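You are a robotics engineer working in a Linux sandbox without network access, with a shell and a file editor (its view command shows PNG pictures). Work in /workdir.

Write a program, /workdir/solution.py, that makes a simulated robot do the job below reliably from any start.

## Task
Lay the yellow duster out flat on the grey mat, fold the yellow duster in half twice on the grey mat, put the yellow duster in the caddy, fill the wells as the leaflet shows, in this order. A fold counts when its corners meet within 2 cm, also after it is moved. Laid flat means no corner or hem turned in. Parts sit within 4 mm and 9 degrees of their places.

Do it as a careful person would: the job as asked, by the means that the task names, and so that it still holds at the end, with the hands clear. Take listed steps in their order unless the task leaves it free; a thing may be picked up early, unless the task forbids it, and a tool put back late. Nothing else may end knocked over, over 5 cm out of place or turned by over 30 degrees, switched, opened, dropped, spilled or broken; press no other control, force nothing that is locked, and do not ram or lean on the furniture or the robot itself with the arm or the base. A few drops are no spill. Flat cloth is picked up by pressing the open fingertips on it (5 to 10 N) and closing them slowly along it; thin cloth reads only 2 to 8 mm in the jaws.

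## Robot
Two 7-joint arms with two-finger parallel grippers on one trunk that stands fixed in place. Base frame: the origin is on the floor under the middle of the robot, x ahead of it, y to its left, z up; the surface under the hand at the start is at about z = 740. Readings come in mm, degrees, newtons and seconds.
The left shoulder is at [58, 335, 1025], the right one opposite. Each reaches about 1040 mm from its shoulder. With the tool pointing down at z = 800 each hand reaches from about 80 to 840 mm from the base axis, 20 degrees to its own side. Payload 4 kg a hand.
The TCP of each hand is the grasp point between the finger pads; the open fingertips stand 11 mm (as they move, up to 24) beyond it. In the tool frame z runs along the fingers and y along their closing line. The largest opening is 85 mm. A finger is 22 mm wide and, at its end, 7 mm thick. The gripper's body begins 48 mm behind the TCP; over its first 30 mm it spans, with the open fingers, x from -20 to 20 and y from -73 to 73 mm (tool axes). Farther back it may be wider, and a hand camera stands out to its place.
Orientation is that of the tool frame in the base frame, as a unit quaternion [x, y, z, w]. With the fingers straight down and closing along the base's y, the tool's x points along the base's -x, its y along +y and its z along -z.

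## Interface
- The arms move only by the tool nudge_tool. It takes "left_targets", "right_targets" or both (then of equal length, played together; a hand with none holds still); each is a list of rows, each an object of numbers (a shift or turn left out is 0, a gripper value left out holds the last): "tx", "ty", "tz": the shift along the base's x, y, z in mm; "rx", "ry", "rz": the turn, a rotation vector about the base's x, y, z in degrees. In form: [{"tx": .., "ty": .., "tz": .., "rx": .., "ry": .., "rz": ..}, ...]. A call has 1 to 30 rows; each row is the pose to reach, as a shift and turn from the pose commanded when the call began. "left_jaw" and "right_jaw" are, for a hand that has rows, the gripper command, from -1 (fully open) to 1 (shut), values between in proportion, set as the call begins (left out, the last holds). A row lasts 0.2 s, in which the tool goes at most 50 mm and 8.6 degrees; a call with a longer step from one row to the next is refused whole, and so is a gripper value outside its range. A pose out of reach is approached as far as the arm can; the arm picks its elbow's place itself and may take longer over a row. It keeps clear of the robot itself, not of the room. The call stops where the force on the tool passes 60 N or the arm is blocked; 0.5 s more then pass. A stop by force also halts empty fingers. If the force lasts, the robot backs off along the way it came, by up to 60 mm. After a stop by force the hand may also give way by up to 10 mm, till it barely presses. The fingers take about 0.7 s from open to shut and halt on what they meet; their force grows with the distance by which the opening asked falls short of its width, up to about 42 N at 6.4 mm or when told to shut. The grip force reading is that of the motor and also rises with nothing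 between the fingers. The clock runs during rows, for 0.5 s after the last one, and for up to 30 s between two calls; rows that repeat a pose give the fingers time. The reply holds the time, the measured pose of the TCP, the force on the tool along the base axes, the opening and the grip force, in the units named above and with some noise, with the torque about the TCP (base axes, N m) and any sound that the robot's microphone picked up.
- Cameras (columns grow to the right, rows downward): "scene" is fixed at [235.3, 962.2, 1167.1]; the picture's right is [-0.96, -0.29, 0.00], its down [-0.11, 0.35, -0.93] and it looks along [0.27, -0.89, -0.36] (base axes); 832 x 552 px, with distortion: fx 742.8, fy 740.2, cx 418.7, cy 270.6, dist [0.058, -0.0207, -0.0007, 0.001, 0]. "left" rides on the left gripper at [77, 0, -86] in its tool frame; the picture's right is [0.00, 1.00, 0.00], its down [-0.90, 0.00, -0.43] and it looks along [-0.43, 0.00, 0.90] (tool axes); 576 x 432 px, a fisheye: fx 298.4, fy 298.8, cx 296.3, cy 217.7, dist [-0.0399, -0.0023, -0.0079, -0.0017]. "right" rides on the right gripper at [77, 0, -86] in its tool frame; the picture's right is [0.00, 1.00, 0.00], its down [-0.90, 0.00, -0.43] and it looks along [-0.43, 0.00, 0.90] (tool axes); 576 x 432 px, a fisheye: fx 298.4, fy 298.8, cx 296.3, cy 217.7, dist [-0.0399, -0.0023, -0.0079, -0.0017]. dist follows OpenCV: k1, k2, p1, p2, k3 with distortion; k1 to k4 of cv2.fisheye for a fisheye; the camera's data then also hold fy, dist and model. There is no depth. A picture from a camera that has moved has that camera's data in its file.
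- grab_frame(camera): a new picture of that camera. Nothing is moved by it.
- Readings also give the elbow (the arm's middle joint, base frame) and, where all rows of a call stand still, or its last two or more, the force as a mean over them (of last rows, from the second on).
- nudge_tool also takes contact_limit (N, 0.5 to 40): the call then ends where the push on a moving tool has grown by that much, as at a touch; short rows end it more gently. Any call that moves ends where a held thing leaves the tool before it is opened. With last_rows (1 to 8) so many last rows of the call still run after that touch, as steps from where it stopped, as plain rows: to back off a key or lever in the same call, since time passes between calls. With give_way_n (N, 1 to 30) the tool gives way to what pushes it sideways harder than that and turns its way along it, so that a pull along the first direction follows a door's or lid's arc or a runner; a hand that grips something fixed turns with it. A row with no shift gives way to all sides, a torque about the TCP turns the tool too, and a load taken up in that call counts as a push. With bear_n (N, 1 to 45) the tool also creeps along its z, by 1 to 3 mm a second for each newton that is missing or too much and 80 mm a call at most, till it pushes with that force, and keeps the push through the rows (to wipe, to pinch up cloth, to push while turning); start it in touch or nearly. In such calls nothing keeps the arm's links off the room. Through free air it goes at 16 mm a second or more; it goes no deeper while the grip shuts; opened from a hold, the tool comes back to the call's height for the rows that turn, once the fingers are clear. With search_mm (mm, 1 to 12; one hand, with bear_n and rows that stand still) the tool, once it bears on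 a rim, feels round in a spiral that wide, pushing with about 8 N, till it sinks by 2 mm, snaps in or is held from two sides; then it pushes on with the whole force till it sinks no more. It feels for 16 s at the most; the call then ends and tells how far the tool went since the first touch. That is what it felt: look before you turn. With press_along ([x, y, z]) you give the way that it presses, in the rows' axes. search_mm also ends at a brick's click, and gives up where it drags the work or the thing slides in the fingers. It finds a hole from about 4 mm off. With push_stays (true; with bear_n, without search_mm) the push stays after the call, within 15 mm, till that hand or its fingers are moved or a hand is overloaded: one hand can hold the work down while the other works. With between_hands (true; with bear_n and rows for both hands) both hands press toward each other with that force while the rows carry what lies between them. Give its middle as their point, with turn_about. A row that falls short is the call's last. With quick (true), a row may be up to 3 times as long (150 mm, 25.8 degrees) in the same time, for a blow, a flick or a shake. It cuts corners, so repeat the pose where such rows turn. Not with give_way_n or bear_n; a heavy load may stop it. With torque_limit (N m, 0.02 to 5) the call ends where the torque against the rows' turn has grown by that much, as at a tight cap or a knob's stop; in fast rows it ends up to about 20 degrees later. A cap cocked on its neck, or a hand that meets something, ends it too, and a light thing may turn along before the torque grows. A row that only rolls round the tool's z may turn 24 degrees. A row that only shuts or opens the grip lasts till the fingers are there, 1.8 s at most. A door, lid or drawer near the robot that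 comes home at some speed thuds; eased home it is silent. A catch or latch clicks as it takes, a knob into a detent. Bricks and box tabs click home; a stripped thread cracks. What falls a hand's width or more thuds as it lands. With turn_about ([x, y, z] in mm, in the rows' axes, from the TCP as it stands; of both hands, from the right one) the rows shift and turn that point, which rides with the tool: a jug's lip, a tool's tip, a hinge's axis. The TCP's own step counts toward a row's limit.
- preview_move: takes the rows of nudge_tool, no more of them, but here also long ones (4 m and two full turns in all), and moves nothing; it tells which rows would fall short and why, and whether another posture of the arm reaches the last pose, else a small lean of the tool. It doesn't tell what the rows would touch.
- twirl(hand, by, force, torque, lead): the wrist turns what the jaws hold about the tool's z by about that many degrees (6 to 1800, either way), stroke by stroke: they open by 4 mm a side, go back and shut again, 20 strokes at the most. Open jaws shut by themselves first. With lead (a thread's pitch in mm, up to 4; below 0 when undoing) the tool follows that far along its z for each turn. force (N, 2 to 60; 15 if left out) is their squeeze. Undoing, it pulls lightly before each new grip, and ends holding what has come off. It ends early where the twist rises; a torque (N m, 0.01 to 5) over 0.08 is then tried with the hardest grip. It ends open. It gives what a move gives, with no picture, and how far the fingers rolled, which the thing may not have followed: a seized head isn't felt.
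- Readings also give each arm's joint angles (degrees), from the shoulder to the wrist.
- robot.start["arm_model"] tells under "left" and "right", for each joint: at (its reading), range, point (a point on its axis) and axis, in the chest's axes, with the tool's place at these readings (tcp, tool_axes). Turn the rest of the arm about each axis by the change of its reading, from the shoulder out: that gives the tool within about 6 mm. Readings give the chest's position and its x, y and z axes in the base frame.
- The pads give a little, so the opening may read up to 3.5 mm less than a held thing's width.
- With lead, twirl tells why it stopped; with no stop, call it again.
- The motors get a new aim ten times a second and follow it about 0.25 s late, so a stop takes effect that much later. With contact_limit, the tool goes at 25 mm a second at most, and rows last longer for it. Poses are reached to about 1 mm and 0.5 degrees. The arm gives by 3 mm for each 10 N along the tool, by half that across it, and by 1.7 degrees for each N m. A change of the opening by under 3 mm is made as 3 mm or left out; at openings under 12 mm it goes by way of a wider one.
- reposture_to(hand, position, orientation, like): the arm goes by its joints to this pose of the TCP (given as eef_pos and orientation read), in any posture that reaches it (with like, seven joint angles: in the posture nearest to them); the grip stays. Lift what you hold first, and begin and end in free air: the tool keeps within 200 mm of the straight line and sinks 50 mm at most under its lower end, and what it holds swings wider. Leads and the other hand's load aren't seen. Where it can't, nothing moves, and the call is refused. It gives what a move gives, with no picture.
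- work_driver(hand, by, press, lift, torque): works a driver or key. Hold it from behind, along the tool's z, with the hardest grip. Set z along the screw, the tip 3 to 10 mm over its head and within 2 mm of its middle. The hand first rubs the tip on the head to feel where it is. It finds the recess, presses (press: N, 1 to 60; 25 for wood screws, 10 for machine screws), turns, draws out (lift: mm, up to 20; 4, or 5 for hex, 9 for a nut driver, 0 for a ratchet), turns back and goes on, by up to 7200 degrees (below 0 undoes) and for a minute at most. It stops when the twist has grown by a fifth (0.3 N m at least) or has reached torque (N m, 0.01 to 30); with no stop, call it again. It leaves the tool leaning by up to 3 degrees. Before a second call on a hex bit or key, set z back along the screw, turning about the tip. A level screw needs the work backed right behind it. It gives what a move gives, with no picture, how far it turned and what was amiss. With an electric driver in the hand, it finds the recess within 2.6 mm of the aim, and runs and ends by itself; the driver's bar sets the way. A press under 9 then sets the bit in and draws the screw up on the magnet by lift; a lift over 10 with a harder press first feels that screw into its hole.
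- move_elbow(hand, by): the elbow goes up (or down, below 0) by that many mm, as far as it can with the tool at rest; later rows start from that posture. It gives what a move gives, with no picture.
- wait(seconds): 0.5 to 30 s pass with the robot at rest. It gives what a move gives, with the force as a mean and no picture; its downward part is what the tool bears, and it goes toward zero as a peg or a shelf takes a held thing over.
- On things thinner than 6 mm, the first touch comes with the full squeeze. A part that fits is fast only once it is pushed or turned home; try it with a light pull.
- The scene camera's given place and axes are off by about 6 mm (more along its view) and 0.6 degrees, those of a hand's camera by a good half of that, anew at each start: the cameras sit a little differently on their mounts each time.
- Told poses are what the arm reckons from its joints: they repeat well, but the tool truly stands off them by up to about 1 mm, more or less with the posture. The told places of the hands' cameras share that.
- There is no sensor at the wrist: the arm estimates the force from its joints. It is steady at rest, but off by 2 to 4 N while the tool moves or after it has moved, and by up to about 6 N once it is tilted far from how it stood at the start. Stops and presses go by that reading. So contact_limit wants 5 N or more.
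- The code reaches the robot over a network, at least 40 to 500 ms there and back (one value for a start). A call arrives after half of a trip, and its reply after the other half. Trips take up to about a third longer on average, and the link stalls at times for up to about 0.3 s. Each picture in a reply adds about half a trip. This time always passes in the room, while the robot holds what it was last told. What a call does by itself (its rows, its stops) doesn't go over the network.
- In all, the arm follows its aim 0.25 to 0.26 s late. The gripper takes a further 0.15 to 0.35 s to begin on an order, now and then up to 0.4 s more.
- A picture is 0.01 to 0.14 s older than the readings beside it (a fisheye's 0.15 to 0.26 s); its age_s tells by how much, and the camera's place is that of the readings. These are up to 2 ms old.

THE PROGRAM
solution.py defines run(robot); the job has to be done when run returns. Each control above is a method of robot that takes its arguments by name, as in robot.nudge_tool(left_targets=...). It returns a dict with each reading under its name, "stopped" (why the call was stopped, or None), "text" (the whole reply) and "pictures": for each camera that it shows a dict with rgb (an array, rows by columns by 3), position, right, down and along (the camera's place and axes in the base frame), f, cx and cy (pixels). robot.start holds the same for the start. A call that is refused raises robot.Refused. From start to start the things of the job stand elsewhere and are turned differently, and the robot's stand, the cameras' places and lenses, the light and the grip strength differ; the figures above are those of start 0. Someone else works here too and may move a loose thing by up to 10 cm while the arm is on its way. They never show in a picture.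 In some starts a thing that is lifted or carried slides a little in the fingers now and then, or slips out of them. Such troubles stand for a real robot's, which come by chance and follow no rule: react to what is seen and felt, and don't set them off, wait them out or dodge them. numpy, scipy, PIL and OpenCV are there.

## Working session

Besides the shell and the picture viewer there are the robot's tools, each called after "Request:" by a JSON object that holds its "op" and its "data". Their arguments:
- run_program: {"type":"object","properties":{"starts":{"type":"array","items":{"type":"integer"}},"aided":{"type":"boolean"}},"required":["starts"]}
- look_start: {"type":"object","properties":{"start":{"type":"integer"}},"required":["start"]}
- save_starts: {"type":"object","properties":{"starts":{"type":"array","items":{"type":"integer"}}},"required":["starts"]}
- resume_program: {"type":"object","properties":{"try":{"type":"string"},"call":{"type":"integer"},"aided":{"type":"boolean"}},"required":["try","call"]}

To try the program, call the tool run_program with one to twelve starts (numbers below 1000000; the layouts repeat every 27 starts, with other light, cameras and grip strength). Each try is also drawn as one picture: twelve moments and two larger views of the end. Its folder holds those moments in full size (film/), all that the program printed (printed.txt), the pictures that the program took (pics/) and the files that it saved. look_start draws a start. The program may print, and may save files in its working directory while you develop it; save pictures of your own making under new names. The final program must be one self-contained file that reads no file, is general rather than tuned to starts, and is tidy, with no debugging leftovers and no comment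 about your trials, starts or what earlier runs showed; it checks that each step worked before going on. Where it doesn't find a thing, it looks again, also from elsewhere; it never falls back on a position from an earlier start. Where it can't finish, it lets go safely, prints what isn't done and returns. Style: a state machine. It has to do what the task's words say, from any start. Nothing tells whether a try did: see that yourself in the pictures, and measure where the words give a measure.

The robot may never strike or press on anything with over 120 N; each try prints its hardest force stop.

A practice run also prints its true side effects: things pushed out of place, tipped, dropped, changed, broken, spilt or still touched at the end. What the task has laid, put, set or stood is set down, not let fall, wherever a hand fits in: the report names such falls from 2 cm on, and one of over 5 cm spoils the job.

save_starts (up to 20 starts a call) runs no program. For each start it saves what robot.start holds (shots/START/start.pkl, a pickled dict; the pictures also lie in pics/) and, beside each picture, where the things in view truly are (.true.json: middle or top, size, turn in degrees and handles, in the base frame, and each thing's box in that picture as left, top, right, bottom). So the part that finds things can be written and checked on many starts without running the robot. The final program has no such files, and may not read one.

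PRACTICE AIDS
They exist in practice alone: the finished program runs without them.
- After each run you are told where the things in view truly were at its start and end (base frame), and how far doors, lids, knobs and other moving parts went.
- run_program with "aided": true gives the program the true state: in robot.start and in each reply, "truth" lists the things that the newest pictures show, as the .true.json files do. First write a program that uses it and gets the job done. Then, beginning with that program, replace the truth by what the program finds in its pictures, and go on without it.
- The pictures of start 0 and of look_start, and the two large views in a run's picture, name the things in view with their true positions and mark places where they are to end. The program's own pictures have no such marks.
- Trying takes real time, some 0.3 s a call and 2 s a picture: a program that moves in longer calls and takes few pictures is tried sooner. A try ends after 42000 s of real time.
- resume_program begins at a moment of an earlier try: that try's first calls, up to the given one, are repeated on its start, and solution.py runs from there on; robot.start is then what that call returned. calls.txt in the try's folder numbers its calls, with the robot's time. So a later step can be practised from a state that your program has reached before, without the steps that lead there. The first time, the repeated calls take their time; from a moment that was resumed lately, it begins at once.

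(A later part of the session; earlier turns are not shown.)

View /workdir/v/a.png

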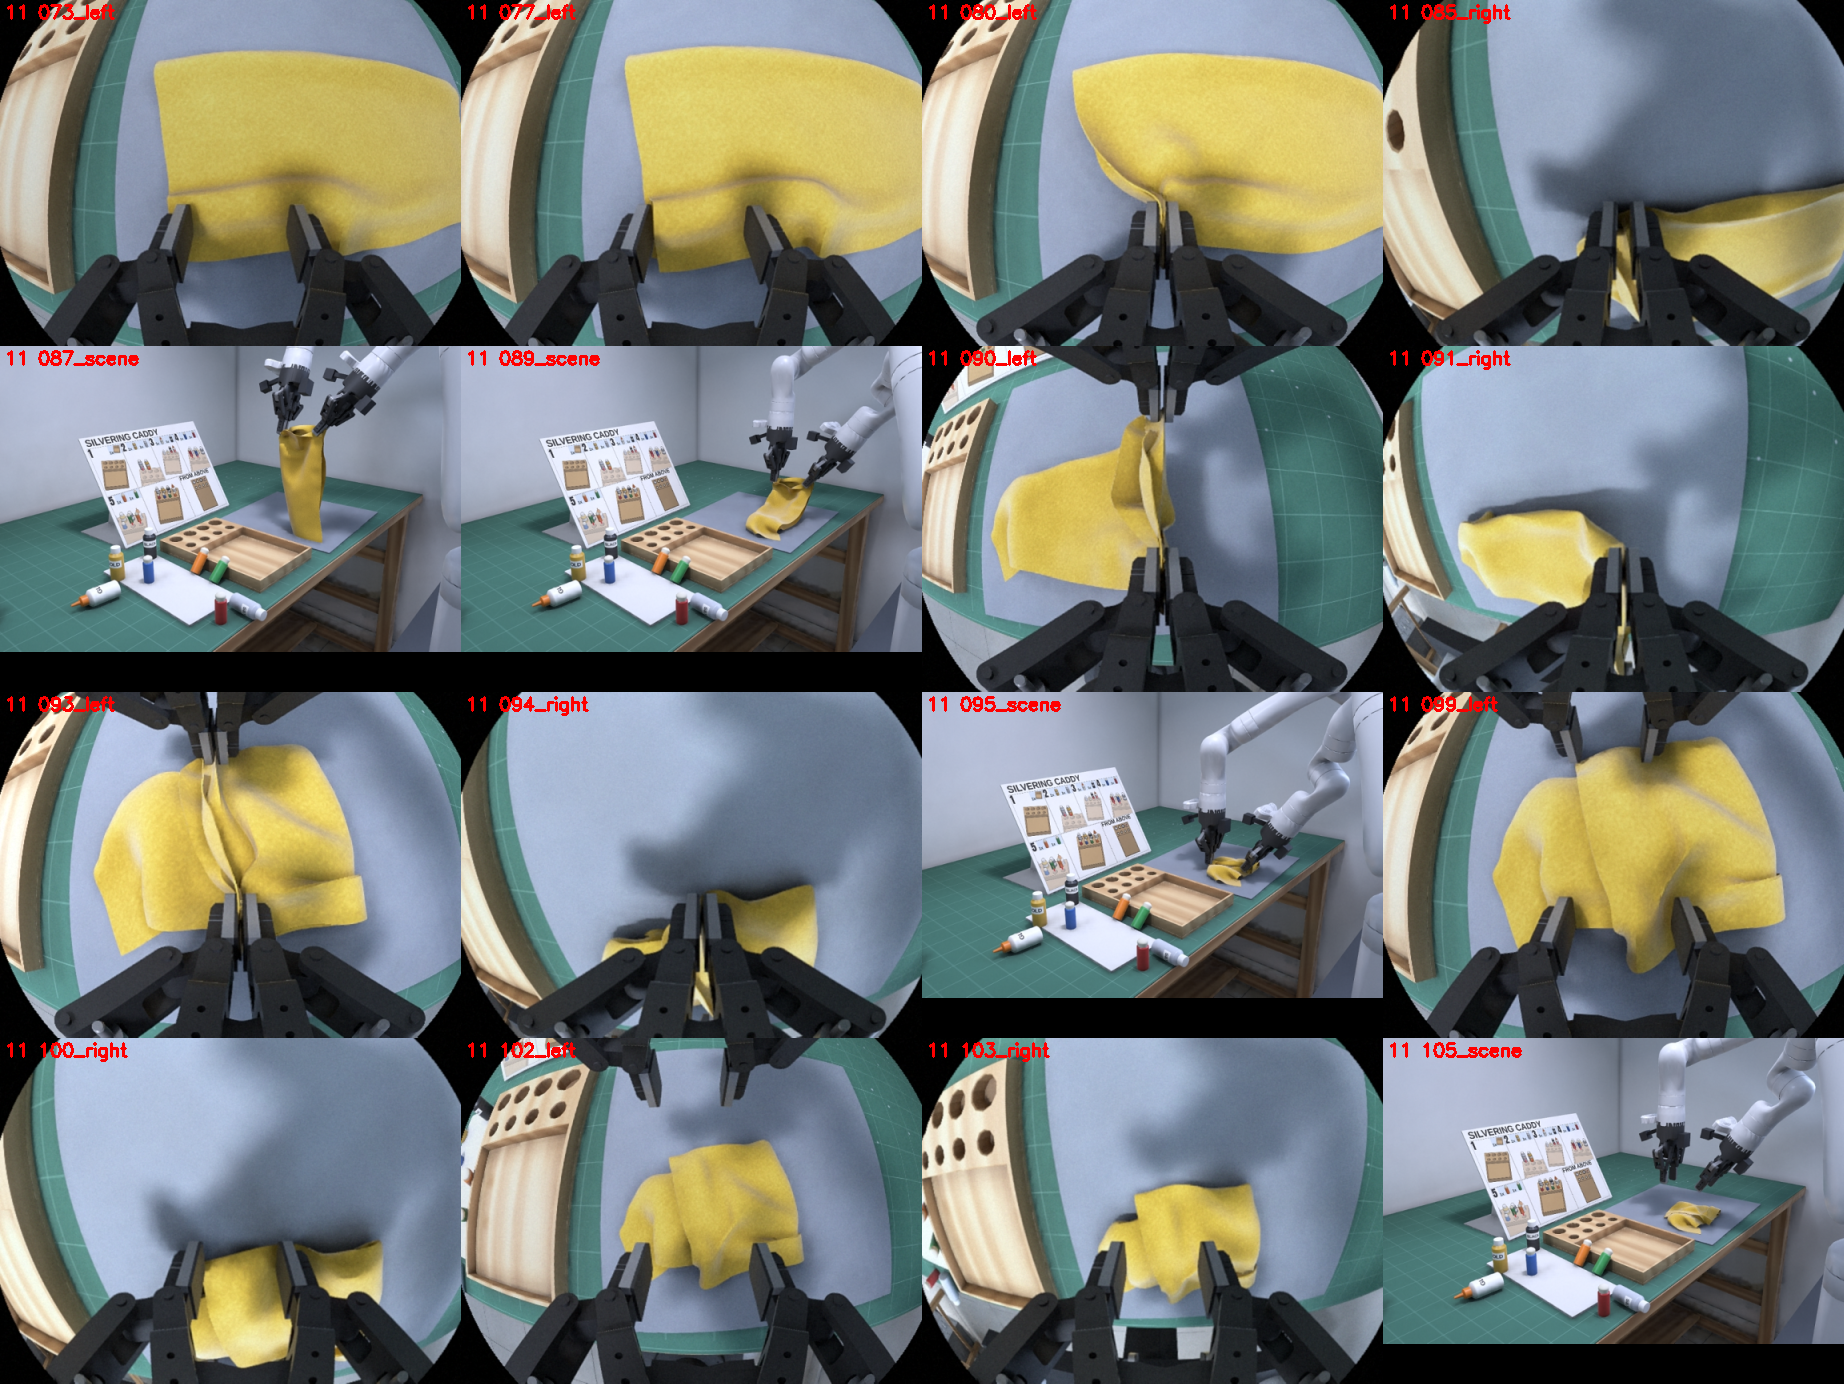

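```bash
cd /workdir; ls; ls runs | tail -30; wc -l devlib.py solution.py; cat devlib.py
```

```text
__pycache__
devlib.py
mont.py
pics
pics.py
pr.sh
runs
shots
solution.py
src
start0
truth.py
v
003_start0
004_start0
005_start0
006_start0
007_start1
007_start10
007_start11
007_start14
008_start10
009_start10
009_start11
009_start19
010_start11
010_start19
011_start11
011_start19
012_start19
013_start11
013_start19
014_start11
015_start11
016_start11
017_start11
018_start11
019_start11
020_start11
021_start11
  355 devlib.py
   27 solution.py
  382 total
import numpy as np, time, cv2, json, pickle
from scipy.spatial.transform import Rotation as Rot, Slerp
UP=np.array([0,0,1.])
DOWN=np.diag([-1.,1,-1])
def unit(v): v=np.asarray(v,float); return v/np.linalg.norm(v)
def rot(axis,deg): return Rot.from_rotvec(unit(axis)*np.radians(deg)).as_matrix()
def hdir(deg): return np.array([np.cos(np.radians(deg)),np.sin(np.radians(deg)),0])
def tool(yaw=0,lean=0,toward=0):
    """yaw about vertical, fingers lean by `lean` toward heading"""
    return rot(np.cross(hdir(toward),UP),lean)@rot(UP,yaw)@DOWN
def jaw(w): return float(np.clip(1-2*w/85,-1,1))
class Cam:
    def __init__(s,p):
        s.pos=np.array(p['position'],float)
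        R=np.array([p['right'],p['down'],p['along']],float).T
        u,_,vt=np.linalg.svd(R); s.R=u@vt
        s.f=np.array([p['f'],p['fy']]); s.c=np.array([p['cx'],p['cy']]); s.k=np.array(p['dist']); s.fish=p['model']=='fisheye'
        s.rgb=p.get('rgb')
    def project(s,P):
        q=(np.asarray(P,float)-s.pos)@s.R
        if s.fish:
            r=np.hypot(q[...,0],q[...,1])+1e-9; t=np.arctan2(r,q[...,2]); t2=t*t; k=s.k
            d=t*(1+t2*(k[0]+t2*(k[1]+t2*(k[2]+t2*k[3]))))
            d=np.where(t>1.35,9,d)
            return q[...,:2]*(d/r)[...,None]*s.f+s.c
        x=q[...,0]/q[...,2]; y=q[...,1]/q[...,2]; r2=x*x+y*y; k=s.k
        g=1+r2*(k[0]+r2*(k[1]+r2*k[4]))
        return np.stack([x*g+2*k[2]*x*y+k[3]*(r2+2*x*x),y*g+k[2]*(r2+2*y*y)+2*k[3]*x*y],-1)*s.f+s.c
    def ortho(s,x0,x1,y0,y1,z,step=1.):
        X,Y=np.meshgrid(np.arange(x1,x0,-step),np.arange(y1,y0,-step),indexing='ij')
        uv=s.project(np.stack([X,Y,np.full(X.shape,float(z))],-1)).astype(np.float32)
        return cv2.remap(s.rgb,uv[...,0],uv[...,1],cv2.INTER_LINEAR)
def loadcam(path):
    p=json.load(open(path+'.json')); p['rgb']=cv2.imread(path+'.png')[...,::-1].copy(); return Cam(p)
class Bot:
    def __init__(s,robot):
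        s.robot=robot; s.r=robot.start; s.truth={}; s.note(robot.start); s.n=0
    def note(s,r):
        if 'left_eef_pos' in r: s.r=r
        for t in r.get('truth') or []:
            s.truth[t['name']+('_top' if 'top' in t else '')]=t
        s.n=getattr(s,'n',0)+1
        return r
    def pose(s,h): return np.array(s.r[h+'_eef_pos']),Rot.from_quat(s.r[h+'_orientation']).as_matrix()
    def look(s,c):
        r=s.note(s.robot.grab_frame(camera=c)); return Cam(r['pictures'][c])
    def show(s,h,tag=''):
        r=s.r; print(s.n,tag,h,'t',r['time'],'p',r[h+'_eef_pos'],'F',r[h+'_wrist_force'],'w',r[h+'_width'],'g',r[h+'_grip_force'],'q',r[h+'_joint angles'],r['stopped'] or '')
    def play(s,paths,jaws=None,**kw):
        n=max(len(v) for v in paths.values())
        for k in range(0,n,30):
            a={}
            for h,v in paths.items():
                v=v+[v[-1]]*(n-len(v))
                p0,R0=s.pose(h); rows=[]; prev=np.zeros(3)
                for p,R in v[k:k+30]:
                    w=Rot.from_matrix(R@R0.T).as_rotvec(degrees=True); nw=np.linalg.norm(w)
                    if nw>90 and w@prev<0: w=w*(1-360/nw)
                    prev=w
                    rows.append(dict(zip(('tx','ty','tz','rx','ry','rz'),map(float,[*(p-p0),*w]))))
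                a[h+'_targets']=rows
                if jaws and h in jaws and k==0: a[h+'_jaw']=jaw(jaws[h])
            r=s.note(s.robot.nudge_tool(**a,**kw))
            if r['stopped']: break
        return r
    def go(s,step=40,turn=7.5,jaws=None,left=None,right=None,**kw):
        goals={h:(g if isinstance(g,list) else [g]) for h,g in (('left',left),('right',right)) if g is not None}
        cur={h:s.pose(h) for h in goals}; paths={h:[] for h in goals}
        for i in range(len(next(iter(goals.values())))):
            seg={}
            for h,g in goals.items():
                p,R=g[i]; p=np.asarray(p,float); R=cur[h][1] if R is None else R
                seg[h]=(p,R,Rot.from_matrix(R@cur[h][1].T).as_rotvec())
            n=max(max(np.linalg.norm(v[0]-cur[h][0])/step,np.degrees(np.linalg.norm(v[2]))/turn) for h,v in seg.items())
            n=max(1,int(np.ceil(n)))
            for h,(p,R,w) in seg.items():
                for k in range(1,n+1):
                    paths[h].append((cur[h][0]+(p-cur[h][0])*k/n,Rot.from_rotvec(w*k/n).as_matrix()@cur[h][1]))
                cur[h]=(p,R)
        return s.play(paths,jaws,**kw)
    def hold(s,jaws,n=3,**kw):
        a={}
        for h,w in jaws.items():
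            a[h+'_targets']=[{'tz':0.}]*n
            if w is not None: a[h+'_jaw']=jaw(w)
        return s.note(s.robot.nudge_tool(**a,**kw))
    def duster(s):
        d=s.truth['yellow duster']; print('   duster',d.get('own_corners'),'open',d.get('lies_open'),'top',d['top_z']); return np.array(d['own_corners'])
class Arm:
    def __init__(s,start,h):
        m=start['arm_model'][h]; o=np.array(start['chest position'])
        s.q0=np.array(m['at']); s.lim=np.array(m['range']); s.pt=np.array(m['point'])+o
        s.ax=np.array([unit(a) for a in m['axis']]); s.p0=np.array(m['tcp'])+o; s.R0=np.array(m['tool_axes']).T
    def fk(s,q):
        R=np.eye(3); t=np.zeros(3); P=[]; A=[]
        Rs=Rot.from_rotvec(s.ax*np.radians(q-s.q0)[:,None]).as_matrix()
        for i in range(7):
            P.append(R@s.pt[i]+t); A.append(R@s.ax[i])
            t=t+R@(s.pt[i]-Rs[i]@s.pt[i]); R=R@Rs[i]
        return R@s.p0+t,R@s.R0,np.array(P),np.array(A)
    def ik(s,p,R,q,iters=40):
        q=np.array(q,float); mid=s.lim.mean(1); half=(s.lim[:,1]-s.lim[:,0])/2
        for _ in range(iters):
            p1,R1,P,A=s.fk(q)
            e=np.r_[(p-p1)/300,Rot.from_matrix(R@R1.T).as_rotvec()]
            J=np.c_[np.cross(A,p1-P)/300,A].T
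            Ji=J.T@np.linalg.inv(J@J.T+1e-3*np.eye(6))
            n=np.linalg.svd(J)[2][-1]
            g=-((q-mid)/half)**3
            d=np.degrees(Ji@e)+n*(n@g)*20
            q=np.clip(q+d*min(1,20/max(1e-9,abs(d).max())),s.lim[:,0],s.lim[:,1])
        p1,R1,P,A=s.fk(q)
        return q,np.linalg.norm(p-p1)+5*np.degrees(Rot.from_matrix(R@R1.T).magnitude())
def heading(v): return np.degrees(np.arctan2(v[1],v[0]))
def wrap(a,lo=-180): return (a-lo)%360+lo
def pinch(b,goals,w0=25,F=7,**kw):
    """goals: hand -> (tip point on surface, R)"""
    def at(dz): return {h:(g-R[:,2]*23+UP*dz,R) for h,(g,R) in goals.items()}
    a,c=at(40),at(9)
    b.go(**{h:[a[h],c[h]] for h in goals},jaws={h:w0 for h in goals})
    b.hold({h:None for h in goals},4,bear_n=F,press_along=[0,0,-1])
    for h in goals: b.show(h,'bear')
    b.hold({h:0 for h in goals},2,bear_n=F,press_along=[0,0,-1])
    for h in goals: b.show(h,'close')
def tiplen(w): return np.interp(w,[0,25,35,45,60,85],[24.2,24,23.1,22,18.8,11])
def press(b,hands,F=7):
    for k in range(4):
        b.hold({h:None for h in hands},3,bear_n=F,press_along=[0,0,-1])
        if all(b.r[h+'_wrist_force'][2]>F-2.5 for h in hands): break
def pinch(b,goals,w0=35,F=7,**kw):
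    def at(dz): return {h:(g-R[:,2]*tiplen(w0)+UP*dz,R) for h,(g,R) in goals.items()}
    a,c=at(40),at(2)
    b.go(**{h:[a[h],c[h]] for h in goals},jaws={h:w0 for h in goals})
    press(b,goals,F)
    for h in goals: b.show(h,'bear')
    b.hold({h:0 for h in goals},2,bear_n=F,press_along=[0,0,-1])
    for h in goals: b.show(h,'close')
SH={'left':np.array([60,335,1025.]),'right':np.array([60,-335,1025.])}
def minlean(h,g,t,lim=715):
    for lean in range(0,66,2):
        w=g-333*(hdir(t)*np.sin(np.radians(lean))-UP*np.cos(np.radians(lean)))
        if np.linalg.norm(w-SH[h])<lim: break
    return lean
def tcp(g,R,w):
    """TCP such that the lowest fingertip edge is at g"""
    s=R[2,0]; side=-np.clip(s*8,-1,1)*11
    return g-R[:,2]*tiplen(w)-R[:,0]*side
def pinch(b,goals,w0=38,F=7,**kw):
    def at(dz): return {h:(tcp(g,R,w0)+UP*dz,R) for h,(g,R) in goals.items()}
    a,c=at(40),at(2)
    b.go(**{h:[a[h],c[h]] for h in goals},jaws={h:w0 for h in goals})
    press(b,goals,F)
    for h in goals: b.show(h,'bear')
    b.hold({h:0 for h in goals},2,bear_n=F,press_along=[0,0,-1])
    for h in goals: b.show(h,'close')
def slerp(A,B,t): return Rot.from_rotvec(t*Rot.from_matrix(B@A.T).as_rotvec()).as_matrix()@A
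def split(R):
    z=R[:,2]; ax=np.cross(-UP,z); s=np.linalg.norm(ax); lean=np.arctan2(s,-z[2])
    w=ax/s*lean if s>1e-9 else np.zeros(3)
    T=Rot.from_rotvec(-w).as_matrix()@R
    return w,heading(-T[:,0])
def join(w,yaw): return Rot.from_rotvec(w).as_matrix()@rot(UP,yaw)@DOWN
def bearing(h,p,R): return heading(p-310*R[:,2]-SH[h])
def wound(b,h):
    p,R=b.pose(h); q=b.r[h+'_joint angles']; tw=q[6]+q[4]*np.cos(np.radians(q[5]))
    est=bearing(h,p,R)+180+(tw if h=='right' else -tw)
    return wrap(split(R)[1],est-180)
def travel(b,jaws=None,step=45,turn=8,**goals):
    goals={h:(g if isinstance(g,list) else [g]) for h,g in goals.items()}
    cur={h:(b.pose(h)[0],split(b.pose(h)[1])[0],wound(b,h)) for h in goals}; paths={h:[] for h in goals}
    for i in range(len(next(iter(goals.values())))):
        nxt={}
        for h,g in goals.items():
            p,R=g[i]; p=np.asarray(p,float)
            if R is None: nxt[h]=(p,cur[h][1],cur[h][2])
            else:
                w,y=split(R); nxt[h]=(p,w,wrap(y,bearing(h,p,R)))
        n=max(max(np.linalg.norm(nxt[h][0]-cur[h][0])/step,np.hypot(np.degrees(np.linalg.norm(nxt[h][1]-cur[h][1])),nxt[h][2]-cur[h][2])/turn*1.1) for h in goals)
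        n=max(1,int(np.ceil(n)))
        for h in goals:
            for k in range(1,n+1):
                p,w,y=[a+(c-a)*k/n for a,c in zip(cur[h],nxt[h])]
                paths[h].append((p,join(w,y)))
        cur=nxt
    r=b.play(paths,jaws)
    for h in goals:
        err=np.linalg.norm(b.pose(h)[0]-paths[h][-1][0])
        if err>4: print('SHORT',h,err,r['stopped'],r[h+'_joint angles'])
    return r
def view(b,M,tag=''):
    travel(b,left=(np.array([M[0]-20,M[1]+10,1010]),tool(0,10,0)),right=(np.array([M[0]-100,M[1]-270,950]),tool(0)))
    c=b.look('left'); print(tag,end=''); return b.duster()
def touch(b,goals,w=38,F=5):
    def at(dz): return {h:(tcp(g,R,w)+UP*dz,R) for h,(g,R) in goals.items()}
    a,c=at(50),at(2)
    travel(b,**{h:a[h] for h in goals},jaws={h:w for h in goals})
    b.go(**{h:c[h] for h in goals})
    press(b,goals,F)
def drag(b,shifts,F=5,n=4):
    a={h+'_targets':[dict(tx=float(d[0]*k/n),ty=float(d[1]*k/n)) for k in range(1,n+1)] for h,d in shifts.items()}
    return b.note(b.robot.nudge_tool(**a,bear_n=F,press_along=[0,0,-1]))
def rise(b,hands,dz=50):
    b.go(**{h:(b.pose(h)[0]+UP*dz,None) for h in hands})
YAW={'left':0,'right':180}
def view(b,M,tag=''):
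    travel(b,left=(np.array([M[0]-70,M[1]+10,1030]),tool(0,4,0)),right=(np.array([M[0]-60,M[1]-270,950]),tool(180)))
    c=b.look('left'); print(tag,end=''); return b.duster()
def fold1(b,M,C,l0=(12,12),l1=(12,45),ie=8,ic=28,H=100,over=0,zend=6):
    ex=unit((C[0]+C[1]-C[2]-C[3])*[1,1,0]); ey=np.cross(UP,ex); yw=heading(ex)
    g={'left':C[1]-ex*ie-ey*ic,'right':C[0]-ex*ie+ey*ic}
    t={'left':C[2]+ex*(ie-over)-ey*(ic+15),'right':C[3]+ex*(ie-over)+ey*(ic+15)}
    for h in SH: g[h][2]=745; t[h][2]=745+zend
    l0=dict(zip(SH,l0)); l1=dict(zip(SH,l1))
    travel(b,**{h:(g[h]+UP*80,tool(yw+YAW[h],l0[h],yw)) for h in SH})
    pinch(b,{h:(g[h],tool(yw+YAW[h],l0[h],yw)) for h in SH})
    P={h:[] for h in SH}
    for u in np.linspace(0,1,17)[1:]:
        s=(1-np.cos(np.pi*u))/2; z=H*np.sin(np.pi*u)
        for h in SH:
            Rt=tool(yw+YAW[h],l0[h]+(l1[h]-l0[h])*u,yw); P[h].append((tcp(g[h]+(t[h]-g[h])*s+UP*z,Rt,0),Rt))
    b.go(**{h:P[h][:9] for h in SH},step=20); b.look('scene')
    b.go(**{h:P[h][9:] for h in SH},step=20); b.look('scene'); b.look('left'); b.look('right'); b.duster()
    for h in SH: b.show(h,'laid')
    b.hold({'left':38,'right':38},3); b.look('left'); b.duster()
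    b.go(**{h:(b.pose(h)[0]-ex*10+UP*25,None) for h in SH})
    rise(b,SH)
    b.look('scene')
    return view(b,M,'folded')
def tcp(g,R,w):
    """TCP such that the lowest fingertip edge is at g"""
    s=R[2,0]; side=-np.clip(s*8,-1,1)*11
    return g-R[:,2]*tiplen(w)-R[:,0]*side
def fold1b(b,M,C,s0=(30,0),l1=(45,20),ie=(24,12),ic=16,H=100,over=(0,0),zend=5):
    ex=unit((C[0]+C[1]-C[2]-C[3])*[1,1,0]); ey=np.cross(UP,ex); yw=heading(ex)
    D=lambda v: dict(zip(SH,v)); s0,l1,ie,over=D(s0),D(l1),D(ie),D(over); sg=D((1,-1))
    K=D((1,0)); T=D((2,3))
    R0={h:tool(yw+90,s0[h],yw-90*sg[h]) for h in SH}
    R1={h:tool(yw+90,l1[h],yw) for h in SH}
    g={h:C[K[h]]-ex*ie[h]-ey*ic*sg[h] for h in SH}
    t={h:C[T[h]]+ex*(ie[h]+19-over[h])-ey*ic*sg[h] for h in SH}
    for h in SH: g[h][2]=745; t[h][2]=745+zend+7*np.sin(np.radians(l1[h]))
    travel(b,**{h:(g[h]+UP*80,R0[h]) for h in SH})
    pinch(b,{h:(g[h],R0[h]) for h in SH})
    b.look('left'); b.look('right')
    P={h:[] for h in SH}
    for u in np.linspace(0,1,17)[1:]:
        s=(1-np.cos(np.pi*u))/2; z=H*np.sin(np.pi*u)
        for h in SH:
            Rt=slerp(R0[h],R1[h],u); P[h].append((tcp(g[h]+(t[h]-g[h])*s+UP*z,Rt,0),Rt))
    b.go(**{h:P[h][:9] for h in SH},step=20); b.look('scene')
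    b.go(**{h:P[h][9:] for h in SH},step=20); b.look('left'); b.look('right'); b.duster()
    for h in SH: b.show(h,'laid')
    b.hold({'left':20,'right':20},3); b.look('left'); b.duster()
    b.go(**{h:(b.pose(h)[0]-R1[h][:,2]*30-ex*15,None) for h in SH},step=15)
    rise(b,SH)
    b.look('scene')
    return view(b,M,'folded')
def mid(g,R,w=0): return g-R[:,2]*tiplen(w)
def unpinch(b,outs,F=7,w=40):
    press(b,outs,F)
    a={h+'_targets':[dict(tx=float(d[0]*k),ty=float(d[1]*k)) for k in (.3,.7,1,1)] for h,d in outs.items()}
    b.note(b.robot.nudge_tool(**a,**{h+'_jaw':jaw(w) for h in outs},bear_n=F,press_along=[0,0,-1]))
    for h in outs: b.show(h,'open')
def foldz(b,M,C,ie=28,ic=16,xe=-120):
    ex=unit((C[0]+C[1]-C[2]-C[3])*[1,1,0]); ey=np.cross(UP,ex); yw=heading(ex)
    D=lambda v: dict(zip(SH,v)); sg=D((1,-1)); K=D((2,3)); T=D((1,0))
    R=lambda h,l=0: tool(yw+180-90*sg[h],l,yw+180)
    g={h:C[K[h]]+ex*ie-ey*ic*sg[h] for h in SH}
    for h in SH: g[h][2]=745
    travel(b,**{h:(g[h]+UP*80,R(h)) for h in SH})
    pinch(b,{h:(g[h],R(h)) for h in SH})
    M=M.copy(); M[2]=745; L=302-ie-19
    at=lambda h,x,z,l=0: (mid(M+ex*(xe+x)+ey*sg[h]*(151-ic-2)+UP*z,R(h,l)),R(h,l))
    b.go(**{h:[at(h,-10,100),at(h,-10,L+18)] for h in SH},step=20); b.look('scene'); b.duster()
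    b.go(**{h:[at(h,0,L+5),at(h,185,L-160)] for h in SH},step=15); b.look('scene'); b.look('left'); b.look('right'); C=b.duster()
    t={h:C[T[h]]+ex*(ie+19)-ey*ic*sg[h] for h in SH}
    for h in SH: t[h][2]=746
    fin=lambda h,x,z,l: (mid(t[h]+ex*x+UP*z,R(h,l)),R(h,l))
    b.go(**{h:[fin(h,60,75,10),fin(h,2,24,25),fin(h,3,9,20),fin(h,3,3,0)] for h in SH},step=15,turn=5)
    b.look('left'); b.look('right'); b.duster()
    unpinch(b,{h:-ex*19 for h in SH})
    b.look('left'); b.look('right'); b.duster()
    rise(b,SH)
    b.look('scene')
    return view(b,M,'folded')
def unpinch(b,outs,F=9,w=40):
    press(b,outs,F)
    a={h+'_targets':[dict(tx=float(d[0]*k),ty=float(d[1]*k),tz=-1.5*k) for k in (.3,.7,1,1)] for h,d in outs.items()}
    b.note(b.robot.nudge_tool(**a,**{h+'_jaw':jaw(w) for h in outs},bear_n=F,press_along=[0,0,-1]))
    for h in outs: b.show(h,'open')
def view1(b,M,tag=''):
    travel(b,left=(np.array([M[0]-30,M[1]+10,950]),tool(180)))
    c=b.look('left'); print(tag,end=''); return b.duster()
def fold2(b,M,C,ie=30,ye=100,w0=40,F=8):
    ey=unit((C[1]+C[2]-C[0]-C[3])*[1,1,0]); ex=np.cross(ey,UP); yw=heading(ex); h='left'
    R=lambda l=0: tool(yw+180,l,yw+90)
    g=(C[1]+C[2])/2+ex*68-ey*ie; g[2]=746
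    travel(b,left=(g+UP*80,R()))
    pinch(b,{h:(g,R())},w0,F); b.look('left')
    M=M.copy(); M[2]=745; L=302-ie-w0/2; M=M+ex*((g-M)@ex)
    at=lambda y,z,l=0: (mid(M+ey*(ye-y)+UP*z,R(l)),R(l))
    b.go(left=[at(-10,100),at(-10,L+22)],step=20); b.look('scene'); b.duster(); b.show(h)
    b.go(left=[at(0,L+8),at(185,L-160)],step=15); b.look('scene'); b.look('left'); C=b.duster()
    t=(C[0]+C[3])/2+ex*68-ey*(ie+w0/2); t[2]=749
    fin=lambda y,z,l: (mid(t-ey*y+UP*z,R(l)),R(l))
    b.go(left=[fin(60,75,10),fin(2,28,25),fin(3,11,20),fin(3,3,0)],step=15,turn=5)
    b.look('left'); b.look('scene'); b.duster()
    unpinch(b,{h:ey*w0/2},w=w0+2)
    b.look('left'); b.duster()
    rise(b,[h])
    b.look('scene')
    return view1(b,M,'folded')
def pinch2(b,h,E,out,R,d1=16,d2=10,w0=52,F=8):
    """E: point on the end hem; out: outward direction"""
    touch(b,{h:(E-out*(8+w0/2+3),R)},w0,6)
    drag(b,{h:-out*d1},6); b.show(h,'drag')
    rise(b,[h],12); b.look(h); b.duster()
    p=tcp(E-out*(2+7+w0/2),R,w0)
    b.go(**{h:[(p+UP*12,R),(p+UP*2,R)]})
    press(b,[h],F); b.show(h,'bear')
    drag(b,{h:-out*d2},F); b.look(h)
    b.hold({h:0},2,bear_n=F,press_along=[0,0,-1]); b.show(h,'close'); b.look(h); b.duster()
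def solve(A,h,p,R,sw=0.):
    """joint angles with the elbow up (swivel sw)"""
    S=A.pt[1]; W=p-309.5*R[:,2]; d=np.linalg.norm(W-S); u=(W-S)/d; a,f=420.8,314.3; d=np.clip(d,200,a+f-1)
    sg=-1 if h=='left' else 1
    al=np.arccos((a*a+d*d-f*f)/(2*a*d)); e=rot(u,sw+1e-9)@unit(UP-u*u[2]); up=u*np.cos(al)+e*np.sin(al)
    q=np.array([sg*heading(up),np.degrees(np.arccos(up[2])),0,180-np.degrees(np.arccos((a*a+f*f-d*d)/(2*a*f))),0,0,0])
    _,_,P,X=A.fk(q); f0=X[4]-X[2]*(X[4]@X[2]); f1=u-X[2]*(u@X[2])
    q[2]=np.degrees(np.arctan2(np.cross(f0,f1)@X[2],f0@f1))
    _,R0,P,X=A.fk(q); F=np.c_[np.cross(X[5],X[4]),X[5],X[4]]
    import warnings
    with warnings.catch_warnings():
        warnings.simplefilter('ignore'); w=Rot.from_matrix(F.T@R@R0.T@F).as_euler('ZYZ',degrees=True)
    if abs(w[0])>90: w=np.array([w[0]+180,-w[1],w[2]+180])
    q[4:]=wrap(w); q[6]*=np.sign(X[6]@X[4]); return q
def repo(b,h,p,R,sw=0):
    if not hasattr(b,'arm'):
        st=pickle.load(open('/workdir/shots/11/start.pkl','rb')); b.arm={k:Arm(st,k) for k in SH}
    q=solve(b.arm[h],h,p,R,sw); t=b.r['time']
    try:
        b.note(b.robot.reposture_to(hand=h,position=[float(v) for v in p],orientation=[float(v) for v in Rot.from_matrix(R).as_quat()],like=[float(v) for v in q]))
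        print('repo',h,'dt %.1f'%(b.r['time']-t),q.round(),b.r[h+'_joint angles'],b.r['stopped'])
    except Exception as e: print('repo refused',h,q.round(),e)
def pinch2(b,h,E,out,R,d1=16,d2=10,w0=52,F=8):
    """E: point on the end hem; out: outward direction"""
    p=tcp(E-out*(8+w0/2+3),R,w0)
    b.go(**{h:[(p+UP*30,R),(p+UP*2,R)]},jaws={h:w0}); press(b,[h],6)
    drag(b,{h:-out*d1},6); b.show(h,'drag')
    rise(b,[h],12); b.look(h); b.duster()
    p=tcp(E-out*(2+7+w0/2),R,w0)
    b.go(**{h:[(p+UP*12,R),(p+UP*2,R)]})
    press(b,[h],F); b.show(h,'bear')
    drag(b,{h:-out*d2},F); b.look(h)
    b.hold({h:0},2,bear_n=F,press_along=[0,0,-1]); b.show(h,'close'); b.look(h); b.duster()
```

```bash
cd /workdir; cat solution.py; echo ------; cat runs/013_start11/solution.py; echo -----; cat runs/021_start11/printed.txt; cat pics.py pr.sh mont.py truth.py
```

```text
import sys; sys.path.insert(0,'/workdir')
from devlib import *
def run(robot):
    b=Bot(robot); b.hold({'left':None},1); b.look('left')
    M=np.array(b.truth['grey mat']['centre']); C=b.duster()
    ey=unit((C[1]+C[2]-C[0]-C[3])*[1,1,0]); ex=np.cross(ey,UP); yw=heading(ex)
    E=C[1]+ex*12; E[2]=746; lam={'left':35,'right':0}
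    R=lambda h,l=0: rot(ex,l)@tool(yw+180,lam[h],yw)
    G=C[1]+ex*122-ey*28; G[2]=746
    repo(b,'left',E+[-20,-20,110],R('left'))
    repo(b,'right',G+[20,-20,110],R('right'))
    pinch2(b,'left',E,ey,R('left'))
    pinch(b,{'right':(G,R('right'))}); b.look('right'); b.duster()
    M=M.copy(); M[2]=745; L=302-52; M=M+ex*((C[1]-M)@ex); X={'left':12,'right':122}
    at=lambda h,y,z,l=0: (tcp(M+ex*X[h]+ey*(110-y)+UP*z,R(h,l),0),R(h,l))
    b.go(**{h:[at(h,-10,100,8),at(h,-10,L+22,20)] for h in SH},step=20); b.look('scene'); b.duster(); b.show('left'); b.show('right')
    b.go(**{h:[at(h,0,L+8,20),at(h,185,L-160,5)] for h in SH},step=15); b.look('scene'); b.look('left'); b.look('right'); C=b.duster()
    t={h:(C[0]+C[3])/2+ex*X[h]-ey*{'left':61,'right':47}[h] for h in SH}
    for h in SH: t[h][2]=749
    fin=lambda h,y,z,l: (tcp(t[h]-ey*y+UP*z,R(h,l),0),R(h,l))
    b.go(**{h:[fin(h,55,70,10),fin(h,2,26,25),fin(h,3,11,20),fin(h,3,3,0)] for h in SH},step=15,turn=5)
    b.look('left'); b.look('right'); b.look('scene'); b.duster()
    press(b,SH,9)
    a={h+'_targets':[dict(tx=float(d[0]*k),ty=float(d[1]*k),tz=-1.5*k) for k in (.3,.7,1,1)] for h,d in (('left',ey*26),('right',ey*19))}
    b.note(b.robot.nudge_tool(**a,left_jaw=jaw(54),right_jaw=jaw(40),bear_n=9,press_along=[0,0,-1])); b.show('left'); b.show('right')
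    b.look('left'); b.look('right'); b.duster()
    rise(b,SH,100); b.look('left'); b.look('right'); b.look('scene'); b.duster()
------
import sys; sys.path.insert(0,'/workdir')
from devlib import *
def run(robot):
    b=Bot(robot)
    C=b.duster(); M=np.array(b.truth['grey mat']['centre']); my=wrap(b.truth['grey mat']['yaw']+90)
    ex=hdir(my); ey=hdir(my+90); M[2]=745
    e=unit((C[1]-C[2])*[1,1,0]); th=heading(e); n=np.cross(e,UP)
    gl=C[2]+30*e+14*n; gl[2]=741
    gr=C[1]-14*e+30*n; gr[2]=741
    tl=M+ey*(151-14)-ex*(151-49); tr=M+ey*(151-49)+ex*(151-14)
    ll=max(48,minlean('left',gl,th-85)); lr=max(minlean('right',gr,th),minlean('right',tr+ey*30,my)); print('leans',ll,lr)
    RL=tool(90+th,ll,th-90); RR=tool(th-180,lr,th)
    travel(b,right=(gr+[-60,0,200],RR),left=([520,gl[1]+280,950],RL))
    pinch(b,{'right':(gr,RR)})
    b.go(right=(b.pose('right')[0]-e*17+UP*8,None),left=(gl+[0,80,90],RL)); b.show('left'); b.show('right')
    pinch(b,{'left':(gl,RL)})
    b.look('right'); b.look('left'); b.duster()
    gr=gr-e*17
    back=-ey*(175+151-14)
    def poses(pl,pr,a):
        Rl=tool(90+a,ll,a-90); Rr=tool(a-180,lr,a)
        return (tcp(pl,Rl,0),Rl),(tcp(pr,Rr,0),Rr)
    hl=tl+back+UP*300; hr=tr+back+ey*35+UP*265
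    P=[]
    for t in np.linspace(0,1,9)[1:]:
        k=np.array([t,t,t**0.7]); P.append(poses(gl+(hl-gl)*k,gr+(hr-gr)*k,th+(my-th)*t))
    b.go(left=[p[0] for p in P],right=[p[1] for p in P],step=25,turn=5); b.show('left','up'); b.show('right','up')
    b.look('scene'); b.look('left'); b.duster()
    P=[poses(hl+ey*20-UP*30,hr+ey*20-UP*30,my),poses(tl-ey*45+UP*35,tr-ey*45+UP*25,my),poses(tl-ey*8+UP*3,tr-ey*8+UP*3,my)]
    b.go(left=[p[0] for p in P],right=[p[1] for p in P],step=20,turn=5); b.show('left','down'); b.show('right','down')
    b.look('scene'); b.look('left'); b.look('right'); b.duster()
    press(b,['left','right'],7)
    a={h+'_targets':[dict(tx=float(d[0]*k),ty=float(d[1]*k)) for k in (.3,.7,1,1)] for h,d in (('left',-ex*19),('right',ey*19))}
    b.note(robot.nudge_tool(**a,left_jaw=jaw(40),right_jaw=jaw(40),bear_n=7,press_along=[0,0,-1])); b.show('right','open');b.show('left','open')
    b.look('left'); b.look('right'); b.duster()
    drag(b,{'left':ey*8,'right':ey*8},7,2)
    rise(b,SH,60)
    b.look('left'); b.look('right')
    view(b,M); print(M,my)
-----
   duster [[471.0, -258.0, 745.0], [469.0, 41.0, 745.0], [469.0, 40.0, 746.0], [475.0, -259.0, 746.0]] open 0.51 top 762.0
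repo left dt 14.0 [  54.   33.    0.  116.   73.   29. -121.] [54.8, 32.1, 1.0, 117.4, 73.8, 28.5, -121.1] None
repo refused right [  31.   55.  180.   54.    0. -179.  150.] it found no way there; nothing moved
6 drag left t 97.2 p [479.7, -9.9, 767.0] F [1.2, 3.6, 5.4] w 52.8 g 0.8 q [58.7, 46.7, 5.8, 112.1, 88.7, 24.6, -140.4] 
   duster [[471.0, -258.0, 745.0], [467.0, 30.0, 745.0], [462.0, 26.0, 745.0], [475.0, -259.0, 746.0]] open 0.5 top 764.0
10 bear left t 101.2 p [479.4, 5.4, 768.3] F [1.5, 1.0, 6.4] w 52.5 g 0.5 q [57.8, 45.7, 6.3, 114.9, 94.8, 23.5, -145.6] 
13 close left t 109.0 p [479.9, -6.3, 771.0] F [2.3, -1.5, 8.8] w 2.7 g 7.5 q [58.6, 46.0, 5.9, 113.3, 91.7, 24.5, -143.3] 
   duster [[470.0, -254.0, 745.0], [473.0, 0.0, 746.0], [467.0, -6.0, 760.0], [474.0, -256.0, 746.0]] open 0.46 top 774.0
16 bear right t 114.0 p [591.4, 15.3, 768.4] F [-0.7, -3.3, 7.4] w 37.2 g 0.2 q [33.9, 59.6, 2.4, 60.9, -2.5, 59.5, -30.9] 
17 close right t 116.2 p [592.9, 16.1, 769.4] F [1.0, 0.7, 7.1] w 6.9 g 27.7 q [34.0, 59.7, 2.5, 60.5, -2.4, 59.8, -30.9] 
   duster [[475.0, -253.0, 745.0], [473.0, 1.0, 746.0], [467.0, -6.0, 760.0], [483.0, -252.0, 746.0]] open 0.45 top 774.0
   duster [[445.0, 28.0, 745.0], [469.0, 26.0, 1017.0], [463.0, 15.0, 1029.0], [470.0, 11.0, 766.0]] open 0.09 top 1041.0
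20  left t 120.3 p [476.1, 10.9, 1038.3] F [2.9, -0.3, 1.7] w 2.7 g 7.7 q [53.2, 26.9, -9.2, 86.6, 46.1, 72.8, -72.6] 
20  right t 120.3 p [589.7, 10.3, 1032.2] F [-0.8, -2.0, -0.5] w 2.1 g 8.3 q [20.7, 40.1, -7.1, 54.6, -13.6, 77.6, -22.9] 
   duster [[456.0, 22.0, 745.0], [472.0, -169.0, 836.0], [466.0, -177.0, 850.0], [489.0, -9.0, 745.0]] open 0.3 top 864.0
   duster [[457.0, 22.0, 745.0], [473.0, -51.0, 753.0], [467.0, -57.0, 768.0], [490.0, -9.0, 745.0]] open 0.23 top 782.0
31  left t 136.2 p [480.2, -32.7, 768.3] F [2.4, -3.3, 4.6] w 54.3 g 0.0 q [62.3, 47.5, 9.2, 108.6, 78.9, 22.6, -131.9] 
31  right t 136.2 p [595.7, -23.0, 769.7] F [-0.2, 0.1, -1.8] w 39.9 g 0.1 q [31.4, 57.4, 4.1, 65.8, -4.6, 57.0, -25.9] 
   duster [[455.0, 27.0, 745.0], [471.0, -42.0, 744.0], [463.0, -35.0, 747.0], [490.0, -9.0, 744.0]] open 0.25 top 774.0
   duster [[455.0, 32.0, 745.0], [472.0, -42.0, 744.0], [464.0, -31.0, 747.0], [490.0, -8.0, 745.0]] open 0.25 top 773.0
import sys,glob
from mont import *
run=sys.argv[1]
lo=int(sys.argv[2]) if len(sys.argv)>2 else 1; hi=int(sys.argv[3]) if len(sys.argv)>3 else 9999
cols=int(sys.argv[4]) if len(sys.argv)>4 else 4; sc=float(sys.argv[5]) if len(sys.argv)>5 else 0.8
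cam=sys.argv[6] if len(sys.argv)>6 else ''
fs=[f for f in sorted(glob.glob(f'runs/{run}*/pics/*.png')) if lo<=int(f.split('/')[-1].split('_')[0])<=hi and cam in f.split('/')[-1]]
ims=[cv2.imread(f) for f in fs]
ims=[cv2.resize(i,(576,382),interpolation=cv2.INTER_AREA) if i.shape[1]>576 and cam!='scene' else i for i in ims]
cv2.imwrite('v/a.png',montage(ims,cols,sc,[f.split('/')[1].split('start')[-1]+' '+f.split('/')[-1][:-4] for f in fs])); print(len(fs))
#!/bin/bash
# compact print of a run
sed -e 's/ q \[.*//' -e 's/\.0\([],]\)/\1/g' runs/$1*/printed.txt | cut -c1-${2:-140}
import cv2, numpy as np, sys
def montage(ims, cols, scale=1.0, labels=None):
    ims=[cv2.resize(i,None,fx=scale,fy=scale,interpolation=cv2.INTER_AREA if scale<1 else cv2.INTER_CUBIC) for i in ims]
    h=max(i.shape[0] for i in ims); w=max(i.shape[1] for i in ims)
    rows=(len(ims)+cols-1)//cols
    out=np.zeros((rows*h,cols*w,3),np.uint8)
    for k,i in enumerate(ims):
        if i.ndim==2: i=cv2.cvtColor(i,cv2.COLOR_GRAY2BGR)
        i=i.copy()
        if labels is not None: cv2.putText(i,str(labels[k]),(4,18),0,0.6,(0,0,255),2)
        r,c=divmod(k,cols); out[r*h:r*h+i.shape[0],c*w:c*w+i.shape[1]]=i
    return out
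import json, pickle, numpy as np
def things(s):
    out={}
    for c in ['scene','left','right']:
        for t in json.load(open(f'shots/{s}/pics/000_{c}.true.json'))['things']:
            k=t['name']+('_top' if 'top' in t else '')
            out.setdefault(k,t)
    return out
```

```bash
cd /workdir; ls runs/021_start11/pics | grep png | tr '\n' ' '; python pics.py 021 1 99 4 0.8; python - <<'E'
import json
d=json.load(open('/workdir/shots/11/pics/000_scene.true.json'))
for t in d['things']:
    if 'duster' in t['name'] or 'caddy' in t['name'] or 'mat' in t['name']: print(t)
print({k:v for k,v in d.items() if k!='things'})
E
```

```text
062_left.png 064_left.png 073_left.png 077_left.png 080_left.png 085_right.png 087_scene.png 089_scene.png 090_left.png 091_right.png 093_left.png 094_right.png 095_scene.png 099_left.png 100_right.png 102_left.png 103_right.png 105_scene.png 14
{'name': 'yellow duster', 'centre': [735.0, -456.0, 741.0], 'corners': [[538.0, -385.0, 741.0], [635.0, -588.0, 747.0], [940.0, -536.0, 741.0], [815.0, -261.0, 742.0]], 'top_z': 754.0, 'own_corners': [[940.0, -536.0, 741.0], [815.0, -261.0, 742.0], [538.0, -385.0, 741.0], [680.0, -540.0, 749.0]], 'lies_open': 0.98, 'box': [487, 225, 647, 275]}
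{'name': 'grey mat', 'top': [595.0, -100.0, 744.0], 'size': [356.0, 356.0], 'yaw': -86.0}
{'name': 'caddy', 'top': [531.0, 220.0, 746.0], 'size': [194.0, 200.0], 'yaw': -90.0}
{'name': 'caddy', 'centre': [580.0, 220.0, 755.0], 'size': [206.0, 310.0, 30.0], 'yaw': -90.0, 'tilt': 0, 'foot_top_z': [740.0, 770.0], 'box': [287, 310, 563, 447]}
{'name': 'grey mat', 'centre': [595.0, -100.0, 742.0], 'size': [360.0, 360.0, 4.0], 'yaw': -86.0, 'tilt': 0, 'foot_top_z': [740.0, 744.0], 'box': [397, 263, 683, 376]}
{'time_s': 0.0}
```

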